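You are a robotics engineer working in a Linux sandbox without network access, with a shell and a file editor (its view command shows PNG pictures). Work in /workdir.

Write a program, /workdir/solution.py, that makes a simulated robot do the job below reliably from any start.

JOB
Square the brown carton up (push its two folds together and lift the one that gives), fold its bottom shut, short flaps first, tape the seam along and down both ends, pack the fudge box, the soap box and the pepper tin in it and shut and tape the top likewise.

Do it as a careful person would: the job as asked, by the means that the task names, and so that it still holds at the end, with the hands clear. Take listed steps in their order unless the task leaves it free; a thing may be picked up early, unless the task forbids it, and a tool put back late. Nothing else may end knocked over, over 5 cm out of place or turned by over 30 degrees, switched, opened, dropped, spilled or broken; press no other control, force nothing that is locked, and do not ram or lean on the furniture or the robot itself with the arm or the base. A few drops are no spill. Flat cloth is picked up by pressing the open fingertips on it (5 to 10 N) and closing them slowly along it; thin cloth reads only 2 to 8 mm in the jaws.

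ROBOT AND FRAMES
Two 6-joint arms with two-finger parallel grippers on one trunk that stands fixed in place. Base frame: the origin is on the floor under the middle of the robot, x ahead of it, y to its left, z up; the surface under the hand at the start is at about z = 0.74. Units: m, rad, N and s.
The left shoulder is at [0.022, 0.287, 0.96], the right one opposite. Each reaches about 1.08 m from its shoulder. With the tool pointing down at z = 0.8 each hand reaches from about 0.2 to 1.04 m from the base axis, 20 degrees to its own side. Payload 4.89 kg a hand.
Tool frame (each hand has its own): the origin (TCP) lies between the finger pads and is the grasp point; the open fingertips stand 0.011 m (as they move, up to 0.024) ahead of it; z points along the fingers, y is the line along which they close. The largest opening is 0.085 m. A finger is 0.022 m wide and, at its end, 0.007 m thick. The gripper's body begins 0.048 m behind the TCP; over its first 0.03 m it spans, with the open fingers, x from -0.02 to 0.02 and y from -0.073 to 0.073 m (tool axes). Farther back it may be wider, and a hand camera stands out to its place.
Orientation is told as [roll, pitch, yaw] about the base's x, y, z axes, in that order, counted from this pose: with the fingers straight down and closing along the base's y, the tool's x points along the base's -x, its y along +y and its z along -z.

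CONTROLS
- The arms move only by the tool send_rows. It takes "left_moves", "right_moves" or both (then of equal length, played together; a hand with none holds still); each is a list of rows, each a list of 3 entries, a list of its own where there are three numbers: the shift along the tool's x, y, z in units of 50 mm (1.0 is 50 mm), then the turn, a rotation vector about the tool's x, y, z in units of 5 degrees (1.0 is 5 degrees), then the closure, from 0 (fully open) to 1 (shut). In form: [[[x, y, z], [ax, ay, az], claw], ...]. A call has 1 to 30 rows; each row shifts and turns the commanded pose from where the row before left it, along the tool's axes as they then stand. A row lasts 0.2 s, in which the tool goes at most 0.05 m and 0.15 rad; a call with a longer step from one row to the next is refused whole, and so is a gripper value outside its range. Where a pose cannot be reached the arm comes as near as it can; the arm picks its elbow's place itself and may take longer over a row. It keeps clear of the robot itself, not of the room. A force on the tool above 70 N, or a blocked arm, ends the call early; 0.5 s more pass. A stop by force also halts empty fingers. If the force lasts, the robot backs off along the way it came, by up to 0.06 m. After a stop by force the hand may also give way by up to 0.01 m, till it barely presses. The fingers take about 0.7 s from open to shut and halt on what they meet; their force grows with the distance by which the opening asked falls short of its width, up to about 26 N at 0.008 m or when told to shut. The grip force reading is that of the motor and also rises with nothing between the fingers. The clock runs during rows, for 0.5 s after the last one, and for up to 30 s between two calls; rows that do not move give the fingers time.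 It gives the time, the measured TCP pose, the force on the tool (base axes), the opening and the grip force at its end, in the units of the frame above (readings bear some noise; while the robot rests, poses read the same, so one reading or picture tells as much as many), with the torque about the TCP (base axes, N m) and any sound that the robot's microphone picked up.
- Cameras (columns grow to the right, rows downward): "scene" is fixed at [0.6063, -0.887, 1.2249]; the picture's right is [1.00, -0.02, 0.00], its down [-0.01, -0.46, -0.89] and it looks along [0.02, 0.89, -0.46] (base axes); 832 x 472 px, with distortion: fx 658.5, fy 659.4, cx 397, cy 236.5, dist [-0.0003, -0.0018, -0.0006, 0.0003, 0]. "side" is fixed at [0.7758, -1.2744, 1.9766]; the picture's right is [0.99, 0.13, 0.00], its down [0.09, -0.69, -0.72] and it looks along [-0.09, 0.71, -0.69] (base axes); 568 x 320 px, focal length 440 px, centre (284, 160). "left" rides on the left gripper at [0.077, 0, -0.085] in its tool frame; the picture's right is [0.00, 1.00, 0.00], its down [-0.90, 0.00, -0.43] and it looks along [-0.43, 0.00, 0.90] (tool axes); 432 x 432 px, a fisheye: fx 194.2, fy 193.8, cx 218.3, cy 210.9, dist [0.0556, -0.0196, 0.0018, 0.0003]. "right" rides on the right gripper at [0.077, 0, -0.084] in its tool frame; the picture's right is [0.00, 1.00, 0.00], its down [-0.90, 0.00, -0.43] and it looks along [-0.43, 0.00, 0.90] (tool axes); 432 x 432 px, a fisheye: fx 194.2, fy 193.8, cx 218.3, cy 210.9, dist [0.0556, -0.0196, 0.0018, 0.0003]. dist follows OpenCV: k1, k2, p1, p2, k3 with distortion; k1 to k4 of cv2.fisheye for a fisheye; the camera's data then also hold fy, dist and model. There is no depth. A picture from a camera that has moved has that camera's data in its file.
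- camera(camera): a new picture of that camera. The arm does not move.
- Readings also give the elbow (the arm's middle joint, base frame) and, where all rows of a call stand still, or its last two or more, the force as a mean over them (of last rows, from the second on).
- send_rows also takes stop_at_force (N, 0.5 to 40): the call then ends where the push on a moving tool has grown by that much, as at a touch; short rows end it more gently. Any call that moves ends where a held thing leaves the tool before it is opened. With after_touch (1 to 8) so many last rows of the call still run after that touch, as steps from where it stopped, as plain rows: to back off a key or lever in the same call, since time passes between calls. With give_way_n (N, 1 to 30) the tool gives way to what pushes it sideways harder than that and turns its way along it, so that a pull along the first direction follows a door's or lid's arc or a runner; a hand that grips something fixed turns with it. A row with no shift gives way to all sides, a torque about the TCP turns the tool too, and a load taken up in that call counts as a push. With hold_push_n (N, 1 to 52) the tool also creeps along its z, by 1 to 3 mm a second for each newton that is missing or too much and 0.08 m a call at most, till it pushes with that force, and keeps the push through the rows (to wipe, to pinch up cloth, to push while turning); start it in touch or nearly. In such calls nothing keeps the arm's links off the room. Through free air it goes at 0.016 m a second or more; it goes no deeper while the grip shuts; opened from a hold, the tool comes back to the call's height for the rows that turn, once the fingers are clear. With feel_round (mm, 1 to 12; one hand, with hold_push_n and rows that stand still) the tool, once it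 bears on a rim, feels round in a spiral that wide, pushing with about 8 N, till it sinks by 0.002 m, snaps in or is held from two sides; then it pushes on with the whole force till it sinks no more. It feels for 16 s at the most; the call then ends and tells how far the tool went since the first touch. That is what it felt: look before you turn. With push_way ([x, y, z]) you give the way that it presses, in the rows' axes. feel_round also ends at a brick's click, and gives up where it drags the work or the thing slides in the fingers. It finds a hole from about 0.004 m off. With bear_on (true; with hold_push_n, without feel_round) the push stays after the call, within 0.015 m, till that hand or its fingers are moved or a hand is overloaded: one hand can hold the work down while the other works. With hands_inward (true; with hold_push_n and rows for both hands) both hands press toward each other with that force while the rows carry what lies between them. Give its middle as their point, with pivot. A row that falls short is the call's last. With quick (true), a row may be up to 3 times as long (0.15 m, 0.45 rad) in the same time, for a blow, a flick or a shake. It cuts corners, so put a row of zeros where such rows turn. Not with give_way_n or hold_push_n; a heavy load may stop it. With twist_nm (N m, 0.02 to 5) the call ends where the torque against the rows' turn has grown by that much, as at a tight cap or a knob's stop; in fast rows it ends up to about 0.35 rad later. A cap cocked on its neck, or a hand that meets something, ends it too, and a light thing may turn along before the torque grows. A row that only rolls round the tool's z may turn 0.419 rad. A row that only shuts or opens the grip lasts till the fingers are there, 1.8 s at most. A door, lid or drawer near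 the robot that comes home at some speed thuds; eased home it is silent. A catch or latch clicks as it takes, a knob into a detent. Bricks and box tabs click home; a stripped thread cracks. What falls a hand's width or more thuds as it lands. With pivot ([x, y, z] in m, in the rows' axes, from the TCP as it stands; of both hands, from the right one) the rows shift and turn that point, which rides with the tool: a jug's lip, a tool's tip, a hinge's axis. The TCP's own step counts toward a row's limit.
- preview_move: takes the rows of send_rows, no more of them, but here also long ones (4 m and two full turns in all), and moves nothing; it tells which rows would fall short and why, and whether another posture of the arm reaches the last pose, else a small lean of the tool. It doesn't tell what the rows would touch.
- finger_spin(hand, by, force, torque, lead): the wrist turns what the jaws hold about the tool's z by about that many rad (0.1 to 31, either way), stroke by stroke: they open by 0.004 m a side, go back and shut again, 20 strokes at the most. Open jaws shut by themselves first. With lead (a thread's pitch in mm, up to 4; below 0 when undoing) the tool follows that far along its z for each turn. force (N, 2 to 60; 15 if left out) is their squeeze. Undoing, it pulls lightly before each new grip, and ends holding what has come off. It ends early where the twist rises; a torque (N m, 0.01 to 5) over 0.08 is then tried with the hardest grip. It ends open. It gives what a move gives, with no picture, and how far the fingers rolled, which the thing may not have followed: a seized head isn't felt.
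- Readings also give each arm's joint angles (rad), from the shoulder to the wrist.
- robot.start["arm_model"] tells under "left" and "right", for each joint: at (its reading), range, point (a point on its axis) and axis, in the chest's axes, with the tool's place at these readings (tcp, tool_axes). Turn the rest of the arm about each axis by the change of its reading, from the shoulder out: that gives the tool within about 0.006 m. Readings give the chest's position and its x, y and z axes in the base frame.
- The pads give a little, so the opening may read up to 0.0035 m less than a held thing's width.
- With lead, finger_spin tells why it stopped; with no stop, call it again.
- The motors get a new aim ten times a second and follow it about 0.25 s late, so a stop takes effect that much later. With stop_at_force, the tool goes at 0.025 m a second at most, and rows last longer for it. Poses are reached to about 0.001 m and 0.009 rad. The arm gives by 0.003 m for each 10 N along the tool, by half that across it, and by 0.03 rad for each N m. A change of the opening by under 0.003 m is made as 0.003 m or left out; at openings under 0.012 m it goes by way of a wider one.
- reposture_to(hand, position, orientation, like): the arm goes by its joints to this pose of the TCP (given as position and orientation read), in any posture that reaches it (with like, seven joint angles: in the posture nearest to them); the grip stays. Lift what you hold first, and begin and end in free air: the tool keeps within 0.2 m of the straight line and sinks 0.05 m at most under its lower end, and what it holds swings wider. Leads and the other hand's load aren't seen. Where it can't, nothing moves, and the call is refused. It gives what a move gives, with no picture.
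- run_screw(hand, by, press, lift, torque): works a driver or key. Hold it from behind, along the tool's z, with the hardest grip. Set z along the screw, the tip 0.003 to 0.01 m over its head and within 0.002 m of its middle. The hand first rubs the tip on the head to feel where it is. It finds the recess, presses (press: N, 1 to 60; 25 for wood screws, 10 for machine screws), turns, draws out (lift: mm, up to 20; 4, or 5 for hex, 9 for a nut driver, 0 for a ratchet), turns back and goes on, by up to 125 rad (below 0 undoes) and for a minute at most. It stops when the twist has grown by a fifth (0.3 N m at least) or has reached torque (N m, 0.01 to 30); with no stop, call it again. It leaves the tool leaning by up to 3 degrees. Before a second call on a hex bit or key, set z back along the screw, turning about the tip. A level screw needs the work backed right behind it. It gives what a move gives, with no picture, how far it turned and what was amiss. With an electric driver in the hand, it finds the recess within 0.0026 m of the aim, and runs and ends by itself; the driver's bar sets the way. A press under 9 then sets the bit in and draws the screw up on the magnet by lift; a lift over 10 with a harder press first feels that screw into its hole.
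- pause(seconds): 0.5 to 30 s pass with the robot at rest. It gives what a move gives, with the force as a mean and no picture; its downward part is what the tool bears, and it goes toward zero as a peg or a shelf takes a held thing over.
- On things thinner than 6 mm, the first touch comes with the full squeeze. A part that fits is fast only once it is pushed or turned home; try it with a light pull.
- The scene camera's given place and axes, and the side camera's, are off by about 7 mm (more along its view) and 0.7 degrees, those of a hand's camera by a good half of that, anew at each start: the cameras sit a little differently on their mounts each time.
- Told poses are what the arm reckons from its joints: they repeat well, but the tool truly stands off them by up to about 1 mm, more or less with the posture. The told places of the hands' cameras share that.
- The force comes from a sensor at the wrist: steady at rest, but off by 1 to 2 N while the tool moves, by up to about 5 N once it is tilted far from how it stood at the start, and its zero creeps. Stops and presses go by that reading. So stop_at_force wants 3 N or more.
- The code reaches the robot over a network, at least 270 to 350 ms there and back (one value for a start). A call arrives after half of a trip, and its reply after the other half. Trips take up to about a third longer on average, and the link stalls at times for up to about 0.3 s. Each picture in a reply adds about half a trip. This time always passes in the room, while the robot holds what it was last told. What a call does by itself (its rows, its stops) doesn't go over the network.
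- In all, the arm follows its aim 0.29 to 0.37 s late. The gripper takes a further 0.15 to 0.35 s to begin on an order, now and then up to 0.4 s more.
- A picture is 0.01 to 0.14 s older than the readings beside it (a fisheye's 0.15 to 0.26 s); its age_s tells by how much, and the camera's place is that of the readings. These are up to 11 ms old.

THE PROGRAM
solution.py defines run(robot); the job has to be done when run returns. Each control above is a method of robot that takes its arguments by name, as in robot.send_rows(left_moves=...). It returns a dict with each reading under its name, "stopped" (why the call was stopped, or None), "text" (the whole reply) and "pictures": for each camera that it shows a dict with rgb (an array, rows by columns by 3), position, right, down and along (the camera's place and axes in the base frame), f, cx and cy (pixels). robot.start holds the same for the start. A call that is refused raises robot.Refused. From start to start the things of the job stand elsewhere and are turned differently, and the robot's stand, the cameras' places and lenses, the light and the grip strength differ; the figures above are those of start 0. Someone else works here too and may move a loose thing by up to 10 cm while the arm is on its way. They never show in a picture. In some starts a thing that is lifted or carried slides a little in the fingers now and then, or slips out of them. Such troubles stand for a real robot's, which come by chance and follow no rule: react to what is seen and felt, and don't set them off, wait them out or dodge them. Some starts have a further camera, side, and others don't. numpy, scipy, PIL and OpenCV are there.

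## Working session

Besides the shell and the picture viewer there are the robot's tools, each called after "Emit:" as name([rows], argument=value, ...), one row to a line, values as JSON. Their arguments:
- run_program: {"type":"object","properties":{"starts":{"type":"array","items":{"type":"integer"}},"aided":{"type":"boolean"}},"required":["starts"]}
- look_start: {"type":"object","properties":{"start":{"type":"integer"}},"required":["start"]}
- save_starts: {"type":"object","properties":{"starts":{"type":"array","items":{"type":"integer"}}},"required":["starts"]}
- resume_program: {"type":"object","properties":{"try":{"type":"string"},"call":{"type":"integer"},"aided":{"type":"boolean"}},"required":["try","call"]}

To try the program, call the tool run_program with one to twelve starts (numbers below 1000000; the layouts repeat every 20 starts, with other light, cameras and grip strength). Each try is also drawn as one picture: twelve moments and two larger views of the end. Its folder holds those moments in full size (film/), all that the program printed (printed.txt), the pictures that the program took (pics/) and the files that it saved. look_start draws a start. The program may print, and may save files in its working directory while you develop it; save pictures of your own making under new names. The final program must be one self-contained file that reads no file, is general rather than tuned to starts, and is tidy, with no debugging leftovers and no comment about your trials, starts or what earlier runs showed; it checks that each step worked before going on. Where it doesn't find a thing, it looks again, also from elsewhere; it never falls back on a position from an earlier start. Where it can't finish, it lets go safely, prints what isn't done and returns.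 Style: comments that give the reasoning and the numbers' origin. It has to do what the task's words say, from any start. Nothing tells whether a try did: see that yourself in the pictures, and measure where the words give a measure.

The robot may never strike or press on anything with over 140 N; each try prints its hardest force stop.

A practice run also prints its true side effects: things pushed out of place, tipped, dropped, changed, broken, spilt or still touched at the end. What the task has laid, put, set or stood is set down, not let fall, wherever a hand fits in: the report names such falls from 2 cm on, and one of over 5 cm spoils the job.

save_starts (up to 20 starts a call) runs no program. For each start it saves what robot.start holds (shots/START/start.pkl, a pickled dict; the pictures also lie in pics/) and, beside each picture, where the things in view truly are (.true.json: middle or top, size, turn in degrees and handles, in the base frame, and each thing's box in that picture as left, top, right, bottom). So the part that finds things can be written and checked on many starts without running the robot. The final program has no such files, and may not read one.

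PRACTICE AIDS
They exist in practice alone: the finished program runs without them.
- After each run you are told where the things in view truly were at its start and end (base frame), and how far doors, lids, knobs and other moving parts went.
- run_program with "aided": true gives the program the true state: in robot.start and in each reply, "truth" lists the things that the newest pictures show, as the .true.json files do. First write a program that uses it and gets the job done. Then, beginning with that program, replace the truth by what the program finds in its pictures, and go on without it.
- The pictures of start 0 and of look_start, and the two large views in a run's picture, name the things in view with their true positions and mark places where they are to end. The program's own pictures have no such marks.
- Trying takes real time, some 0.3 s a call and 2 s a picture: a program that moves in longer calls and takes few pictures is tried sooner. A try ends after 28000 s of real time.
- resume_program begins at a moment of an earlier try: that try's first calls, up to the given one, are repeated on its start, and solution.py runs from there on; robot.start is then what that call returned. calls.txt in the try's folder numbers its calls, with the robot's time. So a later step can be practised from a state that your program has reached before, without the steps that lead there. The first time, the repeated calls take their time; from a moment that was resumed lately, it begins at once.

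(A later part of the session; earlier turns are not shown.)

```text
truly, parts that move: brown carton back bottom flap turns from 90 (shut) to 0 (open) degrees: 0 at the start, 0 to 90.4 on the way, 90 at the end; brown carton left top flap turns from 90 (shut) to 0 (open) degrees: 0 at the start, 0 to 150.1 on the way, 90.7 at the end; brown carton right bottom flap turns from 90 (shut) to 0 (open) degrees: -0 at the start, -0 to 154.6 on the way, 89.7 at the end; brown carton back wall turns from 90 (shut) to 0 (open) degrees: 178 at the start, 46.6 to 178 on the way, 91.1 at the end; brown carton front top flap turns from 90 (shut) to 0 (open) degrees: 0 at the start, 0 to 90.3 on the way, 90.3 at the end; brown carton front bottom flap turns from 90 (shut) to 0 (open) degrees: 0 at the start, 0 to 90.4 on the way, 90 at the end; brown carton left wall turns from 90 (shut) to 0 (open) degrees: 2 at the start, 2 to 133.4 on the way, 88.9 at the end; brown carton right wall turns from 90 (shut) to 0 (open) degrees: 2 at the start, 2 to 133.4 on the way, 88.9 at the end
DONE

start 204: the program ran to its end; ended at 791 s after 367 calls; force stops 0; side effects: none; picture: runs/049_start204/film.png
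truly, at the start (base frame, m): brown carton middle [0.644, -0.081, 0.742], turned -17.0 degrees; fudge box middle [0.402, 0.008, 0.767], turned -36.0 degrees; brown carton inside top [0.631, -0.124, 0.828], turned -17.0 degrees; soap box middle [0.468, 0.097, 0.766], turned -36.0 degrees; pepper tin middle [0.533, 0.185, 0.768], turned -36.0 degrees; open gear bag middle [0.654, 0.35, 0.794]; brown carton left top flap middle [0.635, 0.015, 0.749], turned to 0.0 degrees (shut 90.0, open 0.0); narrow board middle [0.468, 0.097, 0.744], turned -36.0 degrees; brown carton front top flap middle [0.67, 0.009, 0.742], turned to 0.0 degrees (shut 90.0, open 0.0); carton leaflet middle [0.92, 0.171, 0.873], turned -47.0 degrees; brown carton left wall middle [0.61, -0.071, 0.749], turned to 2.0 degrees (shut 90.0, open 0.0); brown carton left bottom flap middle [0.584, -0.158, 0.749], turned to 0.0 degrees (shut 90.0, open 0.0); brown carton front bottom flap middle [0.617, -0.171, 0.742], turned to 0.0 degrees (shut 90.0, open 0.0); brown carton back top flap middle [0.833, -0.04, 0.752], turned to 0.0 degrees (shut 90.0, open 0.0); brown carton back bottom flap middle [0.78, -0.22, 0.752], turned to 0.0 degrees (shut 90.0, open 0.0); brown carton right bottom flap middle [0.815, -0.226, 0.745], turned to -0.0 degrees (shut 90.0, open 0.0)
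truly, at the end (base frame, m): brown carton middle [0.567, -0.142, 0.876], turned -59.0 degrees; fudge box middle [0.402, 0.008, 0.767], turned -36.0 degrees; brown carton inside top [0.641, -0.097, 0.921], turned -59.0 degrees; soap box middle [0.468, 0.097, 0.766], turned -36.0 degrees; pepper tin middle [0.533, 0.185, 0.768], turned -36.0 degrees; brown carton left bottom flap middle [0.601, -0.033, 0.921], turned to 92.9 degrees (shut 90.0, open 0.0); brown carton left wall middle [0.581, 0.005, 0.876], turned to 87.7 degrees (shut 90.0, open 0.0); brown carton front bottom flap middle [0.604, -0.119, 0.927], turned to 90.4 degrees (shut 90.0, open 0.0); brown carton back bottom flap middle [0.682, -0.08, 0.927], turned to 90.3 degrees (shut 90.0, open 0.0); brown carton right wall middle [0.705, -0.204, 0.876], turned to 87.7 degrees (shut 90.0, open 0.0); brown carton back wall middle [0.719, -0.058, 0.876], turned to 92.3 degrees (shut 90.0, open 0.0); brown carton right bottom flap middle [0.685, -0.167, 0.922], turned to 91.1 degrees (shut 90.0, open 0.0); brown carton left top flap middle [0.581, 0.005, 0.787], turned to -0.0 degrees (shut 90.0, open 0.0); brown carton front top flap middle [0.567, -0.141, 0.783], turned to 0.9 degrees (shut 90.0, open 0.0); brown carton right top flap middle [0.705, -0.205, 0.787], turned to 0.0 degrees (shut 90.0, open 0.0); brown carton back top flap middle [0.719, -0.058, 0.783], turned to 0.1 degrees (shut 90.0, open 0.0)
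truly, parts that move: brown carton left top flap turns from 90 (shut) to 0 (open) degrees: 0 at the start, 0 to 0 on the way, -0 at the end; brown carton front top flap turns from 90 (shut) to 0 (open) degrees: 0 at the start, 0 to 10.2 on the way, 0.9 at the end; brown carton left wall turns from 90 (shut) to 0 (open) degrees: 2 at the start, 2 to 132.8 on the way, 87.7 at the end; brown carton left bottom flap turns from 90 (shut) to 0 (open) degrees: 0 at the start, 0 to 154 on the way, 92.9 at the end; brown carton front bottom flap turns from 90 (shut) to 0 (open) degrees: 0 at the start, 0 to 90.4 on the way, 90.4 at the end; brown carton back top flap turns from 90 (shut) to 0 (open) degrees: 0 at the start, -8 to 1.5 on the way, 0.1 at the end; brown carton back bottom flap turns from 90 (shut) to 0 (open) degrees: 0 at the start, 0 to 90.3 on the way, 90.3 at the end; brown carton right bottom flap turns from 90 (shut) to 0 (open) degrees: -0 at the start, -0 to 146.7 on the way, 91.1 at the end
tape, try 1: what the hand holds is not seen in it
tape, try 2: a move ended early (out of reach)
take gun, try 1: a move ended early (out of reach)
take gun, try 2: a move ended early (out of reach)
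take gun, try 3: a move ended early (out of reach)
take gun, try 4: the tape gun is not found
take gun, try 5: the tape gun is not found
take gun, try 6: the tape gun is not found
tape, try 3: the tape gun is not found
FAILED Trouble('the tape gun is not found')

start 208: the program ran to its end; ended at 1129 s after 543 calls; force stops 0; side effects: none; picture: runs/049_start208/film.png
truly, at the start (base frame, m): brown carton middle [0.622, -0.053, 0.742], turned -50.0 degrees; fudge box middle [0.521, 0.309, 0.767], turned 134.0 degrees; brown carton inside top [0.588, -0.081, 0.828], turned -50.0 degrees; soap box middle [0.442, 0.233, 0.766], turned 134.0 degrees; pepper tin middle [0.363, 0.156, 0.768], turned 134.0 degrees; brown carton back bottom flap middle [0.659, -0.243, 0.752], turned to 0.0 degrees (shut 90.0, open 0.0); brown carton front bottom flap middle [0.55, -0.113, 0.742], turned to 0.0 degrees (shut 90.0, open 0.0); brown carton left bottom flap middle [0.53, -0.083, 0.749], turned to 0.0 degrees (shut 90.0, open 0.0); brown carton back wall middle [0.731, -0.183, 0.752], turned to 178.0 degrees (shut 90.0, open 0.0); brown carton left wall middle [0.599, -0.026, 0.749], turned to 2.0 degrees (shut 90.0, open 0.0); brown carton right bottom flap middle [0.684, -0.268, 0.745], turned to -0.0 degrees (shut 90.0, open 0.0); open gear bag middle [0.619, 0.386, 0.794]; brown carton right wall middle [0.753, -0.21, 0.745], turned to 2.0 degrees (shut 90.0, open 0.0); brown carton back top flap middle [0.803, -0.123, 0.752], turned to 0.0 degrees (shut 90.0, open 0.0); brown carton front top flap middle [0.694, 0.008, 0.742], turned to 0.0 degrees (shut 90.0, open 0.0); brown carton left top flap middle [0.668, 0.032, 0.749], turned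 to 0.0 degrees (shut 90.0, open 0.0)
truly, at the end (base frame, m): brown carton middle [0.655, -0.021, 0.792], turned -26.0 degrees; fudge box middle [0.617, -0.106, 0.761], turned 63.0 degrees; brown carton inside top [0.617, -0.099, 0.748], turned -26.0 degrees; soap box middle [0.604, -0.133, 0.796], turned -116.0 degrees; pepper tin middle [0.634, -0.066, 0.799], turned -132.0 degrees; brown carton left top flap middle [0.547, -0.065, 0.839], turned to 90.3 degrees (shut 90.0, open 0.0); brown carton right top flap middle [0.689, -0.135, 0.839], turned to 90.3 degrees (shut 90.0, open 0.0); brown carton back top flap middle [0.6, -0.14, 0.843], turned to 90.1 degrees (shut 90.0, open 0.0); brown carton front top flap middle [0.636, -0.06, 0.843], turned to 90.3 degrees (shut 90.0, open 0.0); brown carton left wall middle [0.508, -0.047, 0.792], turned to 89.1 degrees (shut 90.0, open 0.0); brown carton right wall middle [0.728, -0.153, 0.792], turned to 89.1 degrees (shut 90.0, open 0.0); brown carton back wall middle [0.581, -0.179, 0.792], turned to 90.9 degrees (shut 90.0, open 0.0); brown carton left bottom flap middle [0.547, -0.065, 0.745], turned to 89.7 degrees (shut 90.0, open 0.0); brown carton back bottom flap middle [0.6, -0.14, 0.742], turned to 90.0 degrees (shut 90.0, open 0.0); red tape gun middle [0.875, -0.308, 0.769], turned 42.0 degrees; brown carton front bottom flap middle [0.636, -0.06, 0.742], turned to 90.0 degrees (shut 90.0, open 0.0)
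truly, parts that move: brown carton back bottom flap turns from 90 (shut) to 0 (open) degrees: 0 at the start, 0 to 90.3 on the way, 90 at the end; brown carton front bottom flap turns from 90 (shut) to 0 (open) degrees: 0 at the start, 0 to 90.3 on the way, 90 at the end; brown carton left bottom flap turns from 90 (shut) to 0 (open) degrees: 0 at the start, 0 to 150.2 on the way, 89.7 at the end; brown carton back wall turns from 90 (shut) to 0 (open) degrees: 178 at the start, 46.9 to 178 on the way, 90.9 at the end; brown carton left wall turns from 90 (shut) to 0 (open) degrees: 2 at the start, 2 to 133.1 on the way, 89.1 at the end; brown carton right bottom flap turns from 90 (shut) to 0 (open) degrees: -0 at the start, -0 to 150.7 on the way, 89.7 at the end; brown carton right wall turns from 90 (shut) to 0 (open) degrees: 2 at the start, 2 to 133.1 on the way, 89.1 at the end; brown carton back top flap turns from 90 (shut) to 0 (open) degrees: 0 at the start, 0 to 90.3 on the way, 90.1 at the end
pack, try 1: the fudge box has turned in the fingers
pack, try 1: what the hand held has left it
DONE

start 211: the program ran to its end; ended at 1048 s after 491 calls; force stops 0; side effects: none; picture: runs/049_start211/film.png
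truly, at the start (base frame, m): brown carton middle [0.612, -0.04, 0.742], turned -41.0 degrees; fudge box middle [0.35, 0.058, 0.767], turned -52.0 degrees; brown carton inside top [0.583, -0.073, 0.828], turned -41.0 degrees; soap box middle [0.437, 0.125, 0.766], turned -52.0 degrees; pepper tin middle [0.524, 0.193, 0.768], turned -52.0 degrees; brown carton back bottom flap middle [0.678, -0.222, 0.752], turned to 0.0 degrees (shut 90.0, open 0.0); brown carton right bottom flap middle [0.707, -0.243, 0.745], turned to -0.0 degrees (shut 90.0, open 0.0); open gear bag middle [0.619, 0.386, 0.794]; brown carton back wall middle [0.74, -0.152, 0.752], turned to 178.0 degrees (shut 90.0, open 0.0); brown carton right wall middle [0.766, -0.175, 0.745], turned to 2.0 degrees (shut 90.0, open 0.0); brown carton front bottom flap middle [0.55, -0.11, 0.742], turned to 0.0 degrees (shut 90.0, open 0.0); narrow board middle [0.437, 0.125, 0.744], turned -52.0 degrees; brown carton left bottom flap middle [0.527, -0.084, 0.749], turned to 0.0 degrees (shut 90.0, open 0.0); red tape gun middle [0.854, -0.293, 0.769], turned 33.0 degrees; brown carton back top flap middle [0.802, -0.081, 0.752], turned to 0.0 degrees (shut 90.0, open 0.0); brown carton left wall middle [0.586, -0.016, 0.749], turned to 2.0 degrees (shut 90.0, open 0.0)
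truly, at the end (base frame, m): brown carton middle [0.627, -0.032, 0.792], turned -36.0 degrees; fudge box middle [0.576, -0.102, 0.761], turned -126.0 degrees; brown carton inside top [0.576, -0.102, 0.748], turned -36.0 degrees; soap box middle [0.555, -0.132, 0.796], turned -126.0 degrees; pepper tin middle [0.6, -0.072, 0.799], turned 31.0 degrees; brown carton left top flap middle [0.513, -0.056, 0.839], turned to 90.4 degrees (shut 90.0, open 0.0); brown carton right top flap middle [0.64, -0.15, 0.839], turned to 90.6 degrees (shut 90.0, open 0.0); brown carton back top flap middle [0.551, -0.138, 0.843], turned to 90.1 degrees (shut 90.0, open 0.0); brown carton front top flap middle [0.602, -0.067, 0.843], turned to 90.3 degrees (shut 90.0, open 0.0); brown carton left wall middle [0.478, -0.03, 0.792], turned to 89.3 degrees (shut 90.0, open 0.0); brown carton right wall middle [0.674, -0.175, 0.792], turned to 89.3 degrees (shut 90.0, open 0.0); brown carton back wall middle [0.526, -0.173, 0.792], turned to 90.7 degrees (shut 90.0, open 0.0); brown carton left bottom flap middle [0.513, -0.056, 0.745], turned to 89.7 degrees (shut 90.0, open 0.0); narrow board middle [0.437, 0.125, 0.744], turned -52.0 degrees; brown carton back bottom flap middle [0.551, -0.138, 0.742], turned to 90.0 degrees (shut 90.0, open 0.0); brown carton front bottom flap middle [0.602, -0.067, 0.742], turned to 90.0 degrees (shut 90.0, open 0.0)
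truly, parts that move: brown carton back bottom flap turns from 90 (shut) to 0 (open) degrees: 0 at the start, 0 to 90.3 on the way, 90 at the end; brown carton right bottom flap turns from 90 (shut) to 0 (open) degrees: -0 at the start, -0 to 156.6 on the way, 90.7 at the end; brown carton back wall turns from 90 (shut) to 0 (open) degrees: 178 at the start, 47.2 to 178 on the way, 90.7 at the end; brown carton right wall turns from 90 (shut) to 0 (open) degrees: 2 at the start, 2 to 132.8 on the way, 89.3 at the end; brown carton front bottom flap turns from 90 (shut) to 0 (open) degrees: 0 at the start, 0 to 90.3 on the way, 90 at the end; brown carton left bottom flap turns from 90 (shut) to 0 (open) degrees: 0 at the start, 0 to 144.4 on the way, 89.7 at the end; brown carton back top flap turns from 90 (shut) to 0 (open) degrees: 0 at the start, 0 to 90.3 on the way, 90.1 at the end; brown carton left wall turns from 90 (shut) to 0 (open) degrees: 2 at the start, 2 to 132.8 on the way, 89.3 at the end
pack, try 1: what the hand held has left it
DONE

start 213: the program ran to its end; ended at 1025 s after 483 calls; force stops 0; side effects: none; picture: runs/049_start213/film.png
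truly, at the start (base frame, m): brown carton middle [0.633, -0.018, 0.742], turned -45.0 degrees; fudge box middle [0.385, 0.103, 0.767], turned -45.0 degrees; brown carton inside top [0.601, -0.049, 0.828], turned -45.0 degrees; soap box middle [0.463, 0.18, 0.766], turned -45.0 degrees; pepper tin middle [0.541, 0.258, 0.768], turned -45.0 degrees; open gear bag middle [0.654, 0.421, 0.794]; narrow board middle [0.463, 0.18, 0.744], turned -45.0 degrees; brown carton back bottom flap middle [0.687, -0.204, 0.752], turned to 0.0 degrees (shut 90.0, open 0.0); brown carton left top flap middle [0.672, 0.071, 0.749], turned to 0.0 degrees (shut 90.0, open 0.0); brown carton right bottom flap middle [0.714, -0.226, 0.745], turned to -0.0 degrees (shut 90.0, open 0.0); brown carton front top flap middle [0.699, 0.049, 0.742], turned to 0.0 degrees (shut 90.0, open 0.0); brown carton left wall middle [0.608, 0.007, 0.749], turned to 2.0 degrees (shut 90.0, open 0.0); brown carton front bottom flap middle [0.567, -0.084, 0.742], turned to 0.0 degrees (shut 90.0, open 0.0); brown carton back wall middle [0.753, -0.138, 0.752], turned to 178.0 degrees (shut 90.0, open 0.0); brown carton left bottom flap middle [0.544, -0.056, 0.749], turned to 0.0 degrees (shut 90.0, open 0.0); carton leaflet middle [0.908, 0.223, 0.873], turned -45.0 degrees
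truly, at the end (base frame, m): brown carton middle [0.685, 0.014, 0.792], turned -27.0 degrees; fudge box middle [0.646, -0.065, 0.761], turned -116.0 degrees; brown carton inside top [0.646, -0.064, 0.748], turned -27.0 degrees; soap box middle [0.63, -0.095, 0.796], turned -116.0 degrees; pepper tin middle [0.662, -0.03, 0.799], turned 32.0 degrees; brown carton left top flap middle [0.577, -0.028, 0.839], turned to 90.6 degrees (shut 90.0, open 0.0); brown carton right top flap middle [0.717, -0.1, 0.839], turned to 90.4 degrees (shut 90.0, open 0.0); brown carton back top flap middle [0.628, -0.104, 0.843], turned to 90.0 degrees (shut 90.0, open 0.0); brown carton front top flap middle [0.666, -0.025, 0.843], turned to 90.3 degrees (shut 90.0, open 0.0); brown carton left wall middle [0.538, -0.009, 0.792], turned to 89.2 degrees (shut 90.0, open 0.0); brown carton right wall middle [0.756, -0.119, 0.792], turned to 89.2 degrees (shut 90.0, open 0.0); brown carton back wall middle [0.609, -0.142, 0.792], turned to 90.8 degrees (shut 90.0, open 0.0); brown carton left bottom flap middle [0.577, -0.028, 0.745], turned to 89.7 degrees (shut 90.0, open 0.0); narrow board middle [0.463, 0.18, 0.744], turned -45.0 degrees; brown carton back bottom flap middle [0.628, -0.104, 0.742], turned to 90.0 degrees (shut 90.0, open 0.0); brown carton front bottom flap middle [0.666, -0.025, 0.742], turned to 90.0 degrees (shut 90.0, open 0.0)
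truly, parts that move: brown carton back bottom flap turns from 90 (shut) to 0 (open) degrees: 0 at the start, 0 to 90.3 on the way, 90 at the end; brown carton left top flap turns from 90 (shut) to 0 (open) degrees: 0 at the start, 0 to 150 on the way, 90.6 at the end; brown carton right bottom flap turns from 90 (shut) to 0 (open) degrees: -0 at the start, -0 to 156.9 on the way, 91 at the end; brown carton front top flap turns from 90 (shut) to 0 (open) degrees: 0 at the start, -0.1 to 90.3 on the way, 90.3 at the end; brown carton left wall turns from 90 (shut) to 0 (open) degrees: 2 at the start, 2 to 133.8 on the way, 89.2 at the end; brown carton front bottom flap turns from 90 (shut) to 0 (open) degrees: 0 at the start, 0 to 90.3 on the way, 90 at the end; brown carton back wall turns from 90 (shut) to 0 (open) degrees: 178 at the start, 46.2 to 178 on the way, 90.8 at the end; brown carton left bottom flap turns from 90 (shut) to 0 (open) degrees: 0 at the start, 0 to 144.5 on the way, 89.7 at the end
DONE

start 217: the program ran to its end; ended at 1024 s after 494 calls; force stops 0; side effects: none; picture: runs/049_start217/film.png
truly, at the start (base frame, m): brown carton middle [0.647, -0.104, 0.742], turned -39.0 degrees; fudge box middle [0.404, 0.011, 0.767], turned -41.0 degrees; brown carton inside top [0.619, -0.139, 0.828], turned -39.0 degrees; soap box middle [0.476, 0.095, 0.766], turned -41.0 degrees; pepper tin middle [0.548, 0.178, 0.768], turned -41.0 degrees; open gear bag middle [0.654, 0.35, 0.794]; narrow board middle [0.476, 0.095, 0.744], turned -41.0 degrees; brown carton back bottom flap middle [0.72, -0.284, 0.752], turned to 0.0 degrees (shut 90.0, open 0.0); brown carton right bottom flap middle [0.75, -0.303,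 0.745], turned to -0.0 degrees (shut 90.0, open 0.0); brown carton back wall middle [0.779, -0.211, 0.752], turned to 178.0 degrees (shut 90.0, open 0.0); brown carton front bottom flap middle [0.588, -0.177, 0.742], turned to 0.0 degrees (shut 90.0, open 0.0); brown carton left top flap middle [0.677, -0.012, 0.749], turned to 0.0 degrees (shut 90.0, open 0.0); brown carton left bottom flap middle [0.563, -0.152, 0.749], turned to 0.0 degrees (shut 90.0, open 0.0); brown carton left wall middle [0.62, -0.082, 0.749], turned to 2.0 degrees (shut 90.0, open 0.0); brown carton front top flap middle [0.706, -0.031, 0.742], turned to 0.0 degrees (shut 90.0, open 0.0); red tape gun middle [0.928, -0.336, 0.769], turned 53.0 degrees
truly, at the end (base frame, m): brown carton middle [0.692, -0.063, 0.792], turned -26.0 degrees; fudge box middle [0.656, -0.143, 0.761], turned -116.0 degrees; brown carton inside top [0.653, -0.141, 0.748], turned -26.0 degrees; soap box middle [0.64, -0.175, 0.796], turned -116.0 degrees; pepper tin middle [0.674, -0.104, 0.799], turned 53.0 degrees; brown carton left top flap middle [0.584, -0.107, 0.839], turned to 90.7 degrees (shut 90.0, open 0.0); brown carton right top flap middle [0.725, -0.177, 0.838], turned to 90.9 degrees (shut 90.0, open 0.0); brown carton back top flap middle [0.636, -0.181, 0.843], turned to 90.1 degrees (shut 90.0, open 0.0); brown carton front top flap middle [0.673, -0.102, 0.843], turned to 90.3 degrees (shut 90.0, open 0.0); brown carton left wall middle [0.545, -0.088, 0.792], turned to 89.2 degrees (shut 90.0, open 0.0); brown carton right wall middle [0.764, -0.196, 0.792], turned to 89.2 degrees (shut 90.0, open 0.0); brown carton back wall middle [0.617, -0.22, 0.792], turned to 90.8 degrees (shut 90.0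, open 0.0); brown carton left bottom flap middle [0.584, -0.107, 0.745], turned to 89.7 degrees (shut 90.0, open 0.0); narrow board middle [0.476, 0.095, 0.744], turned -41.0 degrees; brown carton back bottom flap middle [0.636, -0.181, 0.742], turned to 90.0 degrees (shut 90.0, open 0.0); brown carton front bottom flap middle [0.673, -0.102, 0.742], turned to 90.0 degrees (shut 90.0, open 0.0)
truly, parts that move: brown carton back bottom flap turns from 90 (shut) to 0 (open) degrees: 0 at the start, -0.2 to 90.3 on the way, 90 at the end; brown carton right bottom flap turns from 90 (shut) to 0 (open) degrees: -0 at the start, -0 to 159.9 on the way, 92.8 at the end; brown carton back wall turns from 90 (shut) to 0 (open) degrees: 178 at the start, 46.8 to 178 on the way, 90.8 at the end; brown carton front bottom flap turns from 90 (shut) to 0 (open) degrees: 0 at the start, 0 to 90.3 on the way, 90 at the end; brown carton left top flap turns from 90 (shut) to 0 (open) degrees: 0 at the start, 0 to 149.8 on the way, 90.7 at the end; brown carton left bottom flap turns from 90 (shut) to 0 (open) degrees: 0 at the start, 0 to 141.9 on the way, 89.7 at the end; brown carton left wall turns from 90 (shut) to 0 (open) degrees: 2 at the start, 2 to 133.2 on the way, 89.2 at the end; brown carton front top flap turns from 90 (shut) to 0 (open) degrees: 0 at the start, 0 to 90.3 on the way, 90.3 at the end
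DONE

start 210: the program ran to its end; ended at 972 s after 484 calls; force stops 0; side effects: none; picture: runs/049_start210/film.png
truly, at the start (base frame, m): brown carton middle [0.598, 0.018, 0.742], turned -45.0 degrees; fudge box middle [0.35, 0.138, 0.767], turned -45.0 degrees; brown carton inside top [0.566, -0.014, 0.828], turned -45.0 degrees; soap box middle [0.428, 0.216, 0.766], turned -45.0 degrees; pepper tin middle [0.506, 0.293, 0.768], turned -45.0 degrees; open gear bag middle [0.619, 0.456, 0.794]; brown carton front bottom flap middle [0.531, -0.049, 0.742], turned to 0.0 degrees (shut 90.0, open 0.0); brown carton left bottom flap middle [0.509, -0.021, 0.749], turned to 0.0 degrees (shut 90.0, open 0.0); brown carton back bottom flap middle [0.651, -0.169, 0.752], turned to 0.0 degrees (shut 90.0, open 0.0); brown carton left wall middle [0.573, 0.043, 0.749], turned to 2.0 degrees (shut 90.0, open 0.0); brown carton right bottom flap middle [0.679, -0.191, 0.745], turned to -0.0 degrees (shut 90.0, open 0.0); brown carton back wall middle [0.718, -0.102, 0.752], turned to 178.0 degrees (shut 90.0, open 0.0); carton leaflet middle [0.873, 0.258, 0.873], turned -45.0 degrees; brown carton right wall middle [0.743, -0.127, 0.745], turned to 2.0 degrees (shut 90.0, open 0.0); brown carton left top flap middle [0.636, 0.106, 0.749], turned to 0.0 degrees (shut 90.0, open 0.0); brown carton front top flap middle [0.664, 0.084, 0.742], turned to 0.0 degrees (shut 90.0, open 0.0)
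truly, at the end (base frame, m): brown carton middle [0.655, 0.04, 0.792], turned -28.0 degrees; fudge box middle [0.616, -0.036, 0.761], turned -118.0 degrees; brown carton inside top [0.614, -0.037, 0.748], turned -28.0 degrees; soap box middle [0.6, -0.07, 0.796], turned -118.0 degrees; pepper tin middle [0.637, -0.003, 0.799], turned 45.0 degrees; brown carton left top flap middle [0.547, 0.0, 0.839], turned to 90.0 degrees (shut 90.0, open 0.0); brown carton right top flap middle [0.684, -0.076, 0.839], turned to 89.9 degrees (shut 90.0, open 0.0); brown carton back top flap middle [0.597, -0.077, 0.843], turned to 90.0 degrees (shut 90.0, open 0.0); brown carton front top flap middle [0.634, 0.002, 0.843], turned to 90.2 degrees (shut 90.0, open 0.0); brown carton left wall middle [0.508, 0.02, 0.792], turned to 88.3 degrees (shut 90.0, open 0.0); brown carton right wall middle [0.723, -0.096, 0.792], turned to 88.3 degrees (shut 90.0, open 0.0); brown carton back wall middle [0.577, -0.115, 0.792], turned to 91.7 degrees (shut 90.0, open 0.0); brown carton left bottom flap middle [0.547, 0.0, 0.745], turned to 89.7 degrees (shut 90.0, open 0.0); brown carton back bottom flap middle [0.597, -0.077, 0.742], turned to 90.0 degrees (shut 90.0, open 0.0); narrow board middle [0.428, 0.216, 0.744], turned -45.0 degrees; brown carton front bottom flap middle [0.634, 0.002, 0.742], turned to 90.0 degrees (shut 90.0, open 0.0)
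truly, parts that move: brown carton front bottom flap turns from 90 (shut) to 0 (open) degrees: 0 at the start, 0 to 90.4 on the way, 90 at the end; brown carton left bottom flap turns from 90 (shut) to 0 (open) degrees: 0 at the start, 0 to 153.3 on the way, 89.7 at the end; brown carton back bottom flap turns from 90 (shut) to 0 (open) degrees: 0 at the start, 0 to 90.3 on the way, 90 at the end; brown carton left wall turns from 90 (shut) to 0 (open) degrees: 2 at the start, 2 to 133.4 on the way, 88.3 at the end; brown carton right bottom flap turns from 90 (shut) to 0 (open) degrees: -0 at the start, -0 to 145.8 on the way, 89.7 at the end; brown carton back wall turns from 90 (shut) to 0 (open) degrees: 178 at the start, 46.6 to 178 on the way, 91.7 at the end; brown carton right wall turns from 90 (shut) to 0 (open) degrees: 2 at the start, 2 to 133.4 on the way, 88.3 at the end; brown carton left top flap turns from 90 (shut) to 0 (open) degrees: 0 at the start, 0 to 148.9 on the way, 90 at the end
DONE

start 212: the program ran to its end; ended at 1014 s after 488 calls; force stops 0; side effects: none; picture: runs/049_start212/film.png
truly, at the start (base frame, m): brown carton middle [0.624, -0.042, 0.742], turned -55.0 degrees; fudge box middle [0.403, 0.072, 0.767], turned -44.0 degrees; brown carton inside top [0.587, -0.068, 0.828], turned -55.0 degrees; soap box middle [0.479, 0.151, 0.766], turned -44.0 degrees; pepper tin middle [0.556, 0.231, 0.768], turned -44.0 degrees; narrow board middle [0.479, 0.151, 0.744], turned -44.0 degrees; brown carton front bottom flap middle [0.547, -0.096, 0.742], turned to 0.0 degrees (shut 90.0, open 0.0); brown carton left bottom flap middle [0.53, -0.065, 0.749], turned to 0.0 degrees (shut 90.0, open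 0.0); brown carton back bottom flap middle [0.644, -0.235, 0.752], turned to 0.0 degrees (shut 90.0, open 0.0); brown carton left wall middle [0.604, -0.014, 0.749], turned to 2.0 degrees (shut 90.0, open 0.0); open gear bag middle [0.654, 0.421, 0.794]; brown carton back wall middle [0.721, -0.182, 0.752], turned to 178.0 degrees (shut 90.0, open 0.0); brown carton left top flap middle [0.677, 0.038, 0.749], turned to 0.0 degrees (shut 90.0, open 0.0); brown carton front top flap middle [0.701, 0.011, 0.742], turned to 0.0 degrees (shut 90.0, open 0.0); brown carton back top flap middle [0.798, -0.128, 0.752], turned to 0.0 degrees (shut 90.0, open 0.0); carton leaflet middle [0.891, 0.203, 0.873], turned -45.0 degrees
truly, at the end (base frame, m): brown carton middle [0.692, 0.006, 0.792], turned -25.0 degrees; fudge box middle [0.653, -0.073, 0.761], turned -115.0 degrees; brown carton inside top [0.655, -0.072, 0.748], turned -25.0 degrees; soap box middle [0.638, -0.106, 0.796], turned -114.0 degrees; pepper tin middle [0.67, -0.036, 0.799], turned 52.0 degrees; brown carton left top flap middle [0.584, -0.04, 0.839], turned to 90.7 degrees (shut 90.0, open 0.0); brown carton right top flap middle [0.727, -0.106, 0.839], turned to 90.7 degrees (shut 90.0, open 0.0); brown carton back top flap middle [0.637, -0.112, 0.843], turned to 90.1 degrees (shut 90.0, open 0.0); brown carton front top flap middle [0.674, -0.033, 0.843], turned to 90.3 degrees (shut 90.0, open 0.0); brown carton left wall middle [0.545, -0.022, 0.792], turned to 89.8 degrees (shut 90.0, open 0.0); brown carton right wall middle [0.766, -0.124, 0.792], turned to 89.8 degrees (shut 90.0, open 0.0); brown carton back wall middle [0.619, -0.152, 0.792], turned to 90.2 degrees (shut 90.0, open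 0.0); brown carton left bottom flap middle [0.584, -0.04, 0.745], turned to 89.7 degrees (shut 90.0, open 0.0); narrow board middle [0.479, 0.151, 0.744], turned -44.0 degrees; brown carton back bottom flap middle [0.637, -0.112, 0.742], turned to 90.0 degrees (shut 90.0, open 0.0); brown carton front bottom flap middle [0.674, -0.033, 0.742], turned to 90.0 degrees (shut 90.0, open 0.0)
truly, parts that move: brown carton front bottom flap turns from 90 (shut) to 0 (open) degrees: 0 at the start, 0 to 90.3 on the way, 90 at the end; brown carton left bottom flap turns from 90 (shut) to 0 (open) degrees: 0 at the start, 0 to 154.4 on the way, 89.7 at the end; brown carton back bottom flap turns from 90 (shut) to 0 (open) degrees: 0 at the start, 0 to 90.3 on the way, 90 at the end; brown carton left wall turns from 90 (shut) to 0 (open) degrees: 2 at the start, 2 to 133.3 on the way, 89.8 at the end; brown carton back wall turns from 90 (shut) to 0 (open) degrees: 178 at the start, 46.7 to 178 on the way, 90.2 at the end; brown carton left top flap turns from 90 (shut) to 0 (open) degrees: 0 at the start, 0 to 150.1 on the way, 90.7 at the end; brown carton front top flap turns from 90 (shut) to 0 (open) degrees: 0 at the start, 0 to 90.3 on the way, 90.3 at the end; brown carton back top flap turns from 90 (shut) to 0 (open) degrees: 0 at the start, 0 to 90.3 on the way, 90.1 at the end
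DONE

start 207: the program ran to its end; ended at 1015 s after 484 calls; force stops 0; side effects: none; picture: runs/049_start207/film.png
truly, at the start (base frame, m): brown carton middle [0.633, -0.088, 0.742], turned -45.0 degrees; fudge box middle [0.539, 0.241, 0.767], turned 144.0 degrees; brown carton inside top [0.601, -0.12, 0.828], turned -45.0 degrees; soap box middle [0.474, 0.153, 0.766], turned 144.0 degrees; pepper tin middle [0.409, 0.064, 0.768], turned 144.0 degrees; open gear bag middle [0.654, 0.35, 0.794]; brown carton left bottom flap middle [0.544, -0.127, 0.749], turned to 0.0 degrees (shut 90.0, open 0.0); brown carton front bottom flap middle [0.567, -0.155, 0.742], turned to 0.0 degrees (shut 90.0, open 0.0); cabin door lever middle [0.608, 0.695, 1.021], turned to -0.0 degrees (shut 0.0, open 40.0); carton leaflet middle [0.908, 0.152, 0.873], turned -45.0 degrees; narrow board middle [0.474, 0.153, 0.744], turned 144.0 degrees; brown carton back bottom flap middle [0.687, -0.275, 0.752], turned to 0.0 degrees (shut 90.0, open 0.0); brown carton left wall middle [0.608, -0.064, 0.749], turned to 2.0 degrees (shut 90.0, open 0.0); brown carton right bottom flap middle [0.714, -0.297, 0.745], turned to -0.0 degrees (shut 90.0, open 0.0); brown carton back wall middle [0.753, -0.209, 0.752], turned to 178.0 degrees (shut 90.0, open 0.0); brown carton left top flap middle [0.672, 0.0, 0.749], turned to 0.0 degrees (shut 90.0, open 0.0)
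truly, at the end (base frame, m): brown carton middle [0.693, -0.068, 0.792], turned -27.0 degrees; fudge box middle [0.654, -0.147, 0.761], turned 63.0 degrees; brown carton inside top [0.653, -0.145, 0.748], turned -27.0 degrees; soap box middle [0.644, -0.168, 0.796], turned -118.0 degrees; pepper tin middle [0.679, -0.099, 0.799], turned -93.0 degrees; brown carton left top flap middle [0.585, -0.11, 0.838], turned to 91.1 degrees (shut 90.0, open 0.0); brown carton right top flap middle [0.724, -0.182, 0.839], turned to 90.7 degrees (shut 90.0, open 0.0); brown carton back top flap middle [0.636, -0.185, 0.843], turned to 90.0 degrees (shut 90.0, open 0.0); brown carton front top flap middle [0.673, -0.106, 0.843], turned to 90.3 degrees (shut 90.0, open 0.0); brown carton left wall middle [0.546, -0.091, 0.792], turned to 89.0 degrees (shut 90.0, open 0.0); brown carton right wall middle [0.763, -0.201, 0.792], turned to 89.0 degrees (shut 90.0, open 0.0); brown carton back wall middle [0.617, -0.224, 0.792], turned to 91.0 degrees (shut 90.0, open 0.0); brown carton left bottom flap middle [0.585, -0.11, 0.745], turned to 89.7 degrees (shut 90.0, open 0.0); brown carton back bottom flap middle [0.636, -0.185, 0.742], turned to 90.0 degrees (shut 90.0, open 0.0); brown carton front bottom flap middle [0.673, -0.106, 0.742], turned to 90.0 degrees (shut 90.0, open 0.0); narrow board middle [0.474, 0.153, 0.744], turned 144.0 degrees
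truly, parts that move: brown carton left bottom flap turns from 90 (shut) to 0 (open) degrees: 0 at the start, 0 to 143.1 on the way, 89.7 at the end; brown carton front bottom flap turns from 90 (shut) to 0 (open) degrees: 0 at the start, 0 to 90.3 on the way, 90 at the end; cabin door lever turns from 0 (shut) to 40 (open) degrees: -0 at the start, -0 to -0 on the way, -0 at the end; brown carton back bottom flap turns from 90 (shut) to 0 (open) degrees: 0 at the start, 0 to 90.3 on the way, 90 at the end; brown carton left wall turns from 90 (shut) to 0 (open) degrees: 2 at the start, 2 to 133.2 on the way, 89 at the end; brown carton right bottom flap turns from 90 (shut) to 0 (open) degrees: -0 at the start, -0 to 158.8 on the way, 92.1 at the end; brown carton back wall turns from 90 (shut) to 0 (open) degrees: 178 at the start, 46.8 to 178 on the way, 91 at the end; brown carton left top flap turns from 90 (shut) to 0 (open) degrees: 0 at the start, 0 to 150.8 on the way, 91.1 at the end
DONE

start 219: the program ran to its end; ended at 1084 s after 510 calls; force stops 0; side effects: none; picture: runs/049_start219/film.png
truly, at the start (base frame, m): brown carton middle [0.611, -0.194, 0.742], turned -30.0 degrees; fudge box middle [0.392, 0.031, 0.767], turned -63.0 degrees; brown carton inside top [0.589, -0.233, 0.828], turned -30.0 degrees; soap box middle [0.49, 0.081, 0.766], turned -63.0 degrees; pepper tin middle [0.588, 0.132, 0.768], turned -63.0 degrees; narrow board middle [0.49, 0.081, 0.744], turned -63.0 degrees; open gear bag middle [0.654, 0.28, 0.794]; brown carton left top flap middle [0.627, -0.099, 0.749], turned to 0.0 degrees (shut 90.0, open 0.0); brown carton front top flap middle [0.659, -0.114, 0.742], turned to 0.0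 degrees (shut 90.0, open 0.0); brown carton back bottom flap middle [0.71, -0.361, 0.752], turned to 0.0 degrees (shut 90.0, open 0.0); brown carton right bottom flap middle [0.743, -0.376, 0.745], turned to -0.0 degrees (shut 90.0, open 0.0); brown carton left wall middle [0.581, -0.177, 0.749], turned to 2.0 degrees (shut 90.0, open 0.0); brown carton back wall middle [0.758, -0.281, 0.752], turned to 178.0 degrees (shut 90.0, open 0.0); brown carton front bottom flap middle [0.564, -0.275, 0.742], turned to 0.0 degrees (shut 90.0, open 0.0); brown carton left bottom flap middle [0.536, -0.254, 0.749], turned to 0.0 degrees (shut 90.0, open 0.0); brown carton right wall middle [0.788, -0.298, 0.745], turned to 2.0 degrees (shut 90.0, open 0.0)
truly, at the end (base frame, m): brown carton middle [0.675, -0.125, 0.792], turned -26.0 degrees; fudge box middle [0.636, -0.204, 0.761], turned -117.0 degrees; brown carton inside top [0.636, -0.203, 0.748], turned -26.0 degrees; soap box middle [0.621, -0.235, 0.796], turned -117.0 degrees; pepper tin middle [0.655, -0.166, 0.799], turned 30.0 degrees; brown carton left top flap middle [0.566, -0.168, 0.839], turned to 90.4 degrees (shut 90.0, open 0.0); brown carton right top flap middle [0.707, -0.238, 0.838], turned to 91.0 degrees (shut 90.0, open 0.0); brown carton back top flap middle [0.617, -0.242, 0.843], turned to 90.1 degrees (shut 90.0, open 0.0); brown carton front top flap middle [0.656, -0.164, 0.843], turned to 90.3 degrees (shut 90.0, open 0.0); brown carton left wall middle [0.527, -0.149, 0.792], turned to 90.0 degrees (shut 90.0, open 0.0); brown carton right wall middle [0.745, -0.257, 0.792], turned to 90.0 degrees (shut 90.0, open 0.0); brown carton back wall middle [0.598, -0.281, 0.792], turned to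 90.0 degrees (shut 90.0, open 0.0); brown carton left bottom flap middle [0.566, -0.168, 0.745], turned to 89.7 degrees (shut 90.0, open 0.0); brown carton right bottom flap middle [0.707, -0.238, 0.745], turned to 89.7 degrees (shut 90.0, open 0.0); brown carton back bottom flap middle [0.617, -0.242, 0.742], turned to 90.0 degrees (shut 90.0, open 0.0); narrow board middle [0.49, 0.081, 0.744], turned -63.0 degrees
truly, parts that move: brown carton left top flap turns from 90 (shut) to 0 (open) degrees: 0 at the start, 0 to 149.3 on the way, 90.4 at the end; brown carton front top flap turns from 90 (shut) to 0 (open) degrees: 0 at the start, -0.5 to 90.3 on the way, 90.3 at the end; brown carton back bottom flap turns from 90 (shut) to 0 (open) degrees: 0 at the start, 0 to 90.4 on the way, 90 at the end; brown carton right bottom flap turns from 90 (shut) to 0 (open) degrees: -0 at the start, -0 to 151.5 on the way, 89.7 at the end; brown carton left wall turns from 90 (shut) to 0 (open) degrees: 2 at the start, 2 to 133.6 on the way, 90 at the end; brown carton back wall turns from 90 (shut) to 0 (open) degrees: 178 at the start, 46.4 to 178 on the way, 90 at the end; brown carton front bottom flap turns from 90 (shut) to 0 (open) degrees: 0 at the start, 0 to 90.4 on the way, 90 at the end; brown carton left bottom flap turns from 90 (shut) to 0 (open) degrees: 0 at the start, 0 to 149.5 on the way, 89.7 at the end
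pack, try 1: what the hand held has left it
DONE
```

```bash
cd /workdir; ls; ls runs | tail -20; wc -l src/*.py; cat lg.sh
```

```text
__pycache__
bot.py
build.sh
cam.py
chk.py
e1.py
ed.py
ex.py
exp1.txt
exp_cut.py
head.py
kin.py
kin2.py
lg.sh
lib.py
mock.py
mont.py
p1.py
p2.py
p3.py
p4.py
p5.py
p6.py
p7.py
p8.py
p9.py
pics
runs
shots
solution.py
src
src_023
src_026
src_029
src_032
src_047
src_049
start0
t1.py
t10.py
t11.py
t12.py
t13.py
t14.py
t15.py
t16.py
t17.py
t18.py
t19.py
t2.py
t20.py
t21.py
t22.py
t23.py
t24.py
t3.py
t30.py
t31.py
t32.py
t33.py
t34.py
t35.py
t36.py
t37.py
t38.py
t39.py
t4.py
t40.py
t41.py
t42.py
t5.py
t6.py
t7.py
t8.py
t9.py
t_flip.py
v
vt.py
048_start207
048_start208
048_start210
048_start211
048_start212
048_start213
048_start217
048_start219
049_start201
049_start202
049_start203
049_start204
049_start207
049_start208
049_start210
049_start211
049_start212
049_start213
049_start217
049_start219
   109 src/a_geometry.py
   207 src/b_motion.py
   279 src/c_vision.py
   257 src/d_things.py
   514 src/e_poses.py
   793 src/f_job.py
   106 src/z_debug.py
  2265 total
#!/bin/bash
# lg.sh run from count
grep -v "roll \|'touch'\]$\|(old)" runs/$1/log.txt | sed 's/<return_gun<tape//; s/<lay_tape<tape//; s/; the commanded pose.*//; s/the held thing left the tool/LEFT/' | cut -c1-${4:-140} | tail -n +${2:-1} | head -${3:-40}
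```

```bash
cd /workdir; cat runs/049_start202/printed.txt | head -30; cut -c1-220 runs/049_start202/log.txt | head -80
```

```text
square up, try 1: a hand has come down on something
square up, try 2: a hand has come down on something
square up, try 3: a hand has come down on something
square up, try 4: a hand has come down on something
FAILED Trouble('a hand has come down on something')
   0 0 >> survey
  21 15 mount [ 4.9 -2.4 -1.4 -7.6  0.4 -0.4]
  21 15 mount [-3.7  2.9 -0.6 -8.1  4.2 -0.4]
  21 15   survey [-1 -2 0.3] [-2 -1 -0.8] [0 0 57.7] [-0 1 -0.3] [-0 1 -0.2] [0.65 0.67 0.65 0.73 0.62 0.67 0.7  0.81 0.72 0.81 0.83 0.69] depth 0.48
  21 15 >> square_up
  39 19 push_folds<square_up flat 0.49 True  moved [2 -0 -0.4] err [1 -3 -0.1]
  44 23 push_folds<square_up flat 0.50 True  moved [-1 2 0.9] err [0 -1 0.8]
  46 25   ! push_folds<square_up ['touch']
  50 25 PRINT square up, try 1: a hand has come down on something
  60 28 >> square_up
  66 32 push_folds<square_up flat 0.48 True  moved [1 -1 -1.0] err [1 -2 -0.2]
  71 36 push_folds<square_up flat 0.35 True  moved [-0 -0 0.2] err [1 -3 -0.0]
  75 38   ! push_folds<square_up ['touch']
  79 38 PRINT square up, try 2: a hand has come down on something
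  88 41 >> square_up
  94 45 push_folds<square_up flat 0.46 True  moved [0 0 0.0] err [1 -3 -0.0]
  98 49 push_folds<square_up flat 0.49 True  moved [-3 1 -0.3] err [-1 -2 -0.3]
 101 51   ! push_folds<square_up ['touch']
 105 51 PRINT square up, try 3: a hand has come down on something
 115 54 >> square_up
 120 58 push_folds<square_up flat 0.45 True  moved [2 -0 0.1] err [0 -2 -0.2]
 125 62 push_folds<square_up flat 0.48 True  moved [-1 -0 0.0] err [-1 -2 -0.2]
 128 64   ! push_folds<square_up ['touch']
 132 64 PRINT square up, try 4: a hand has come down on something
 141 67 FAILED Trouble('a hand has come down on something') 
```

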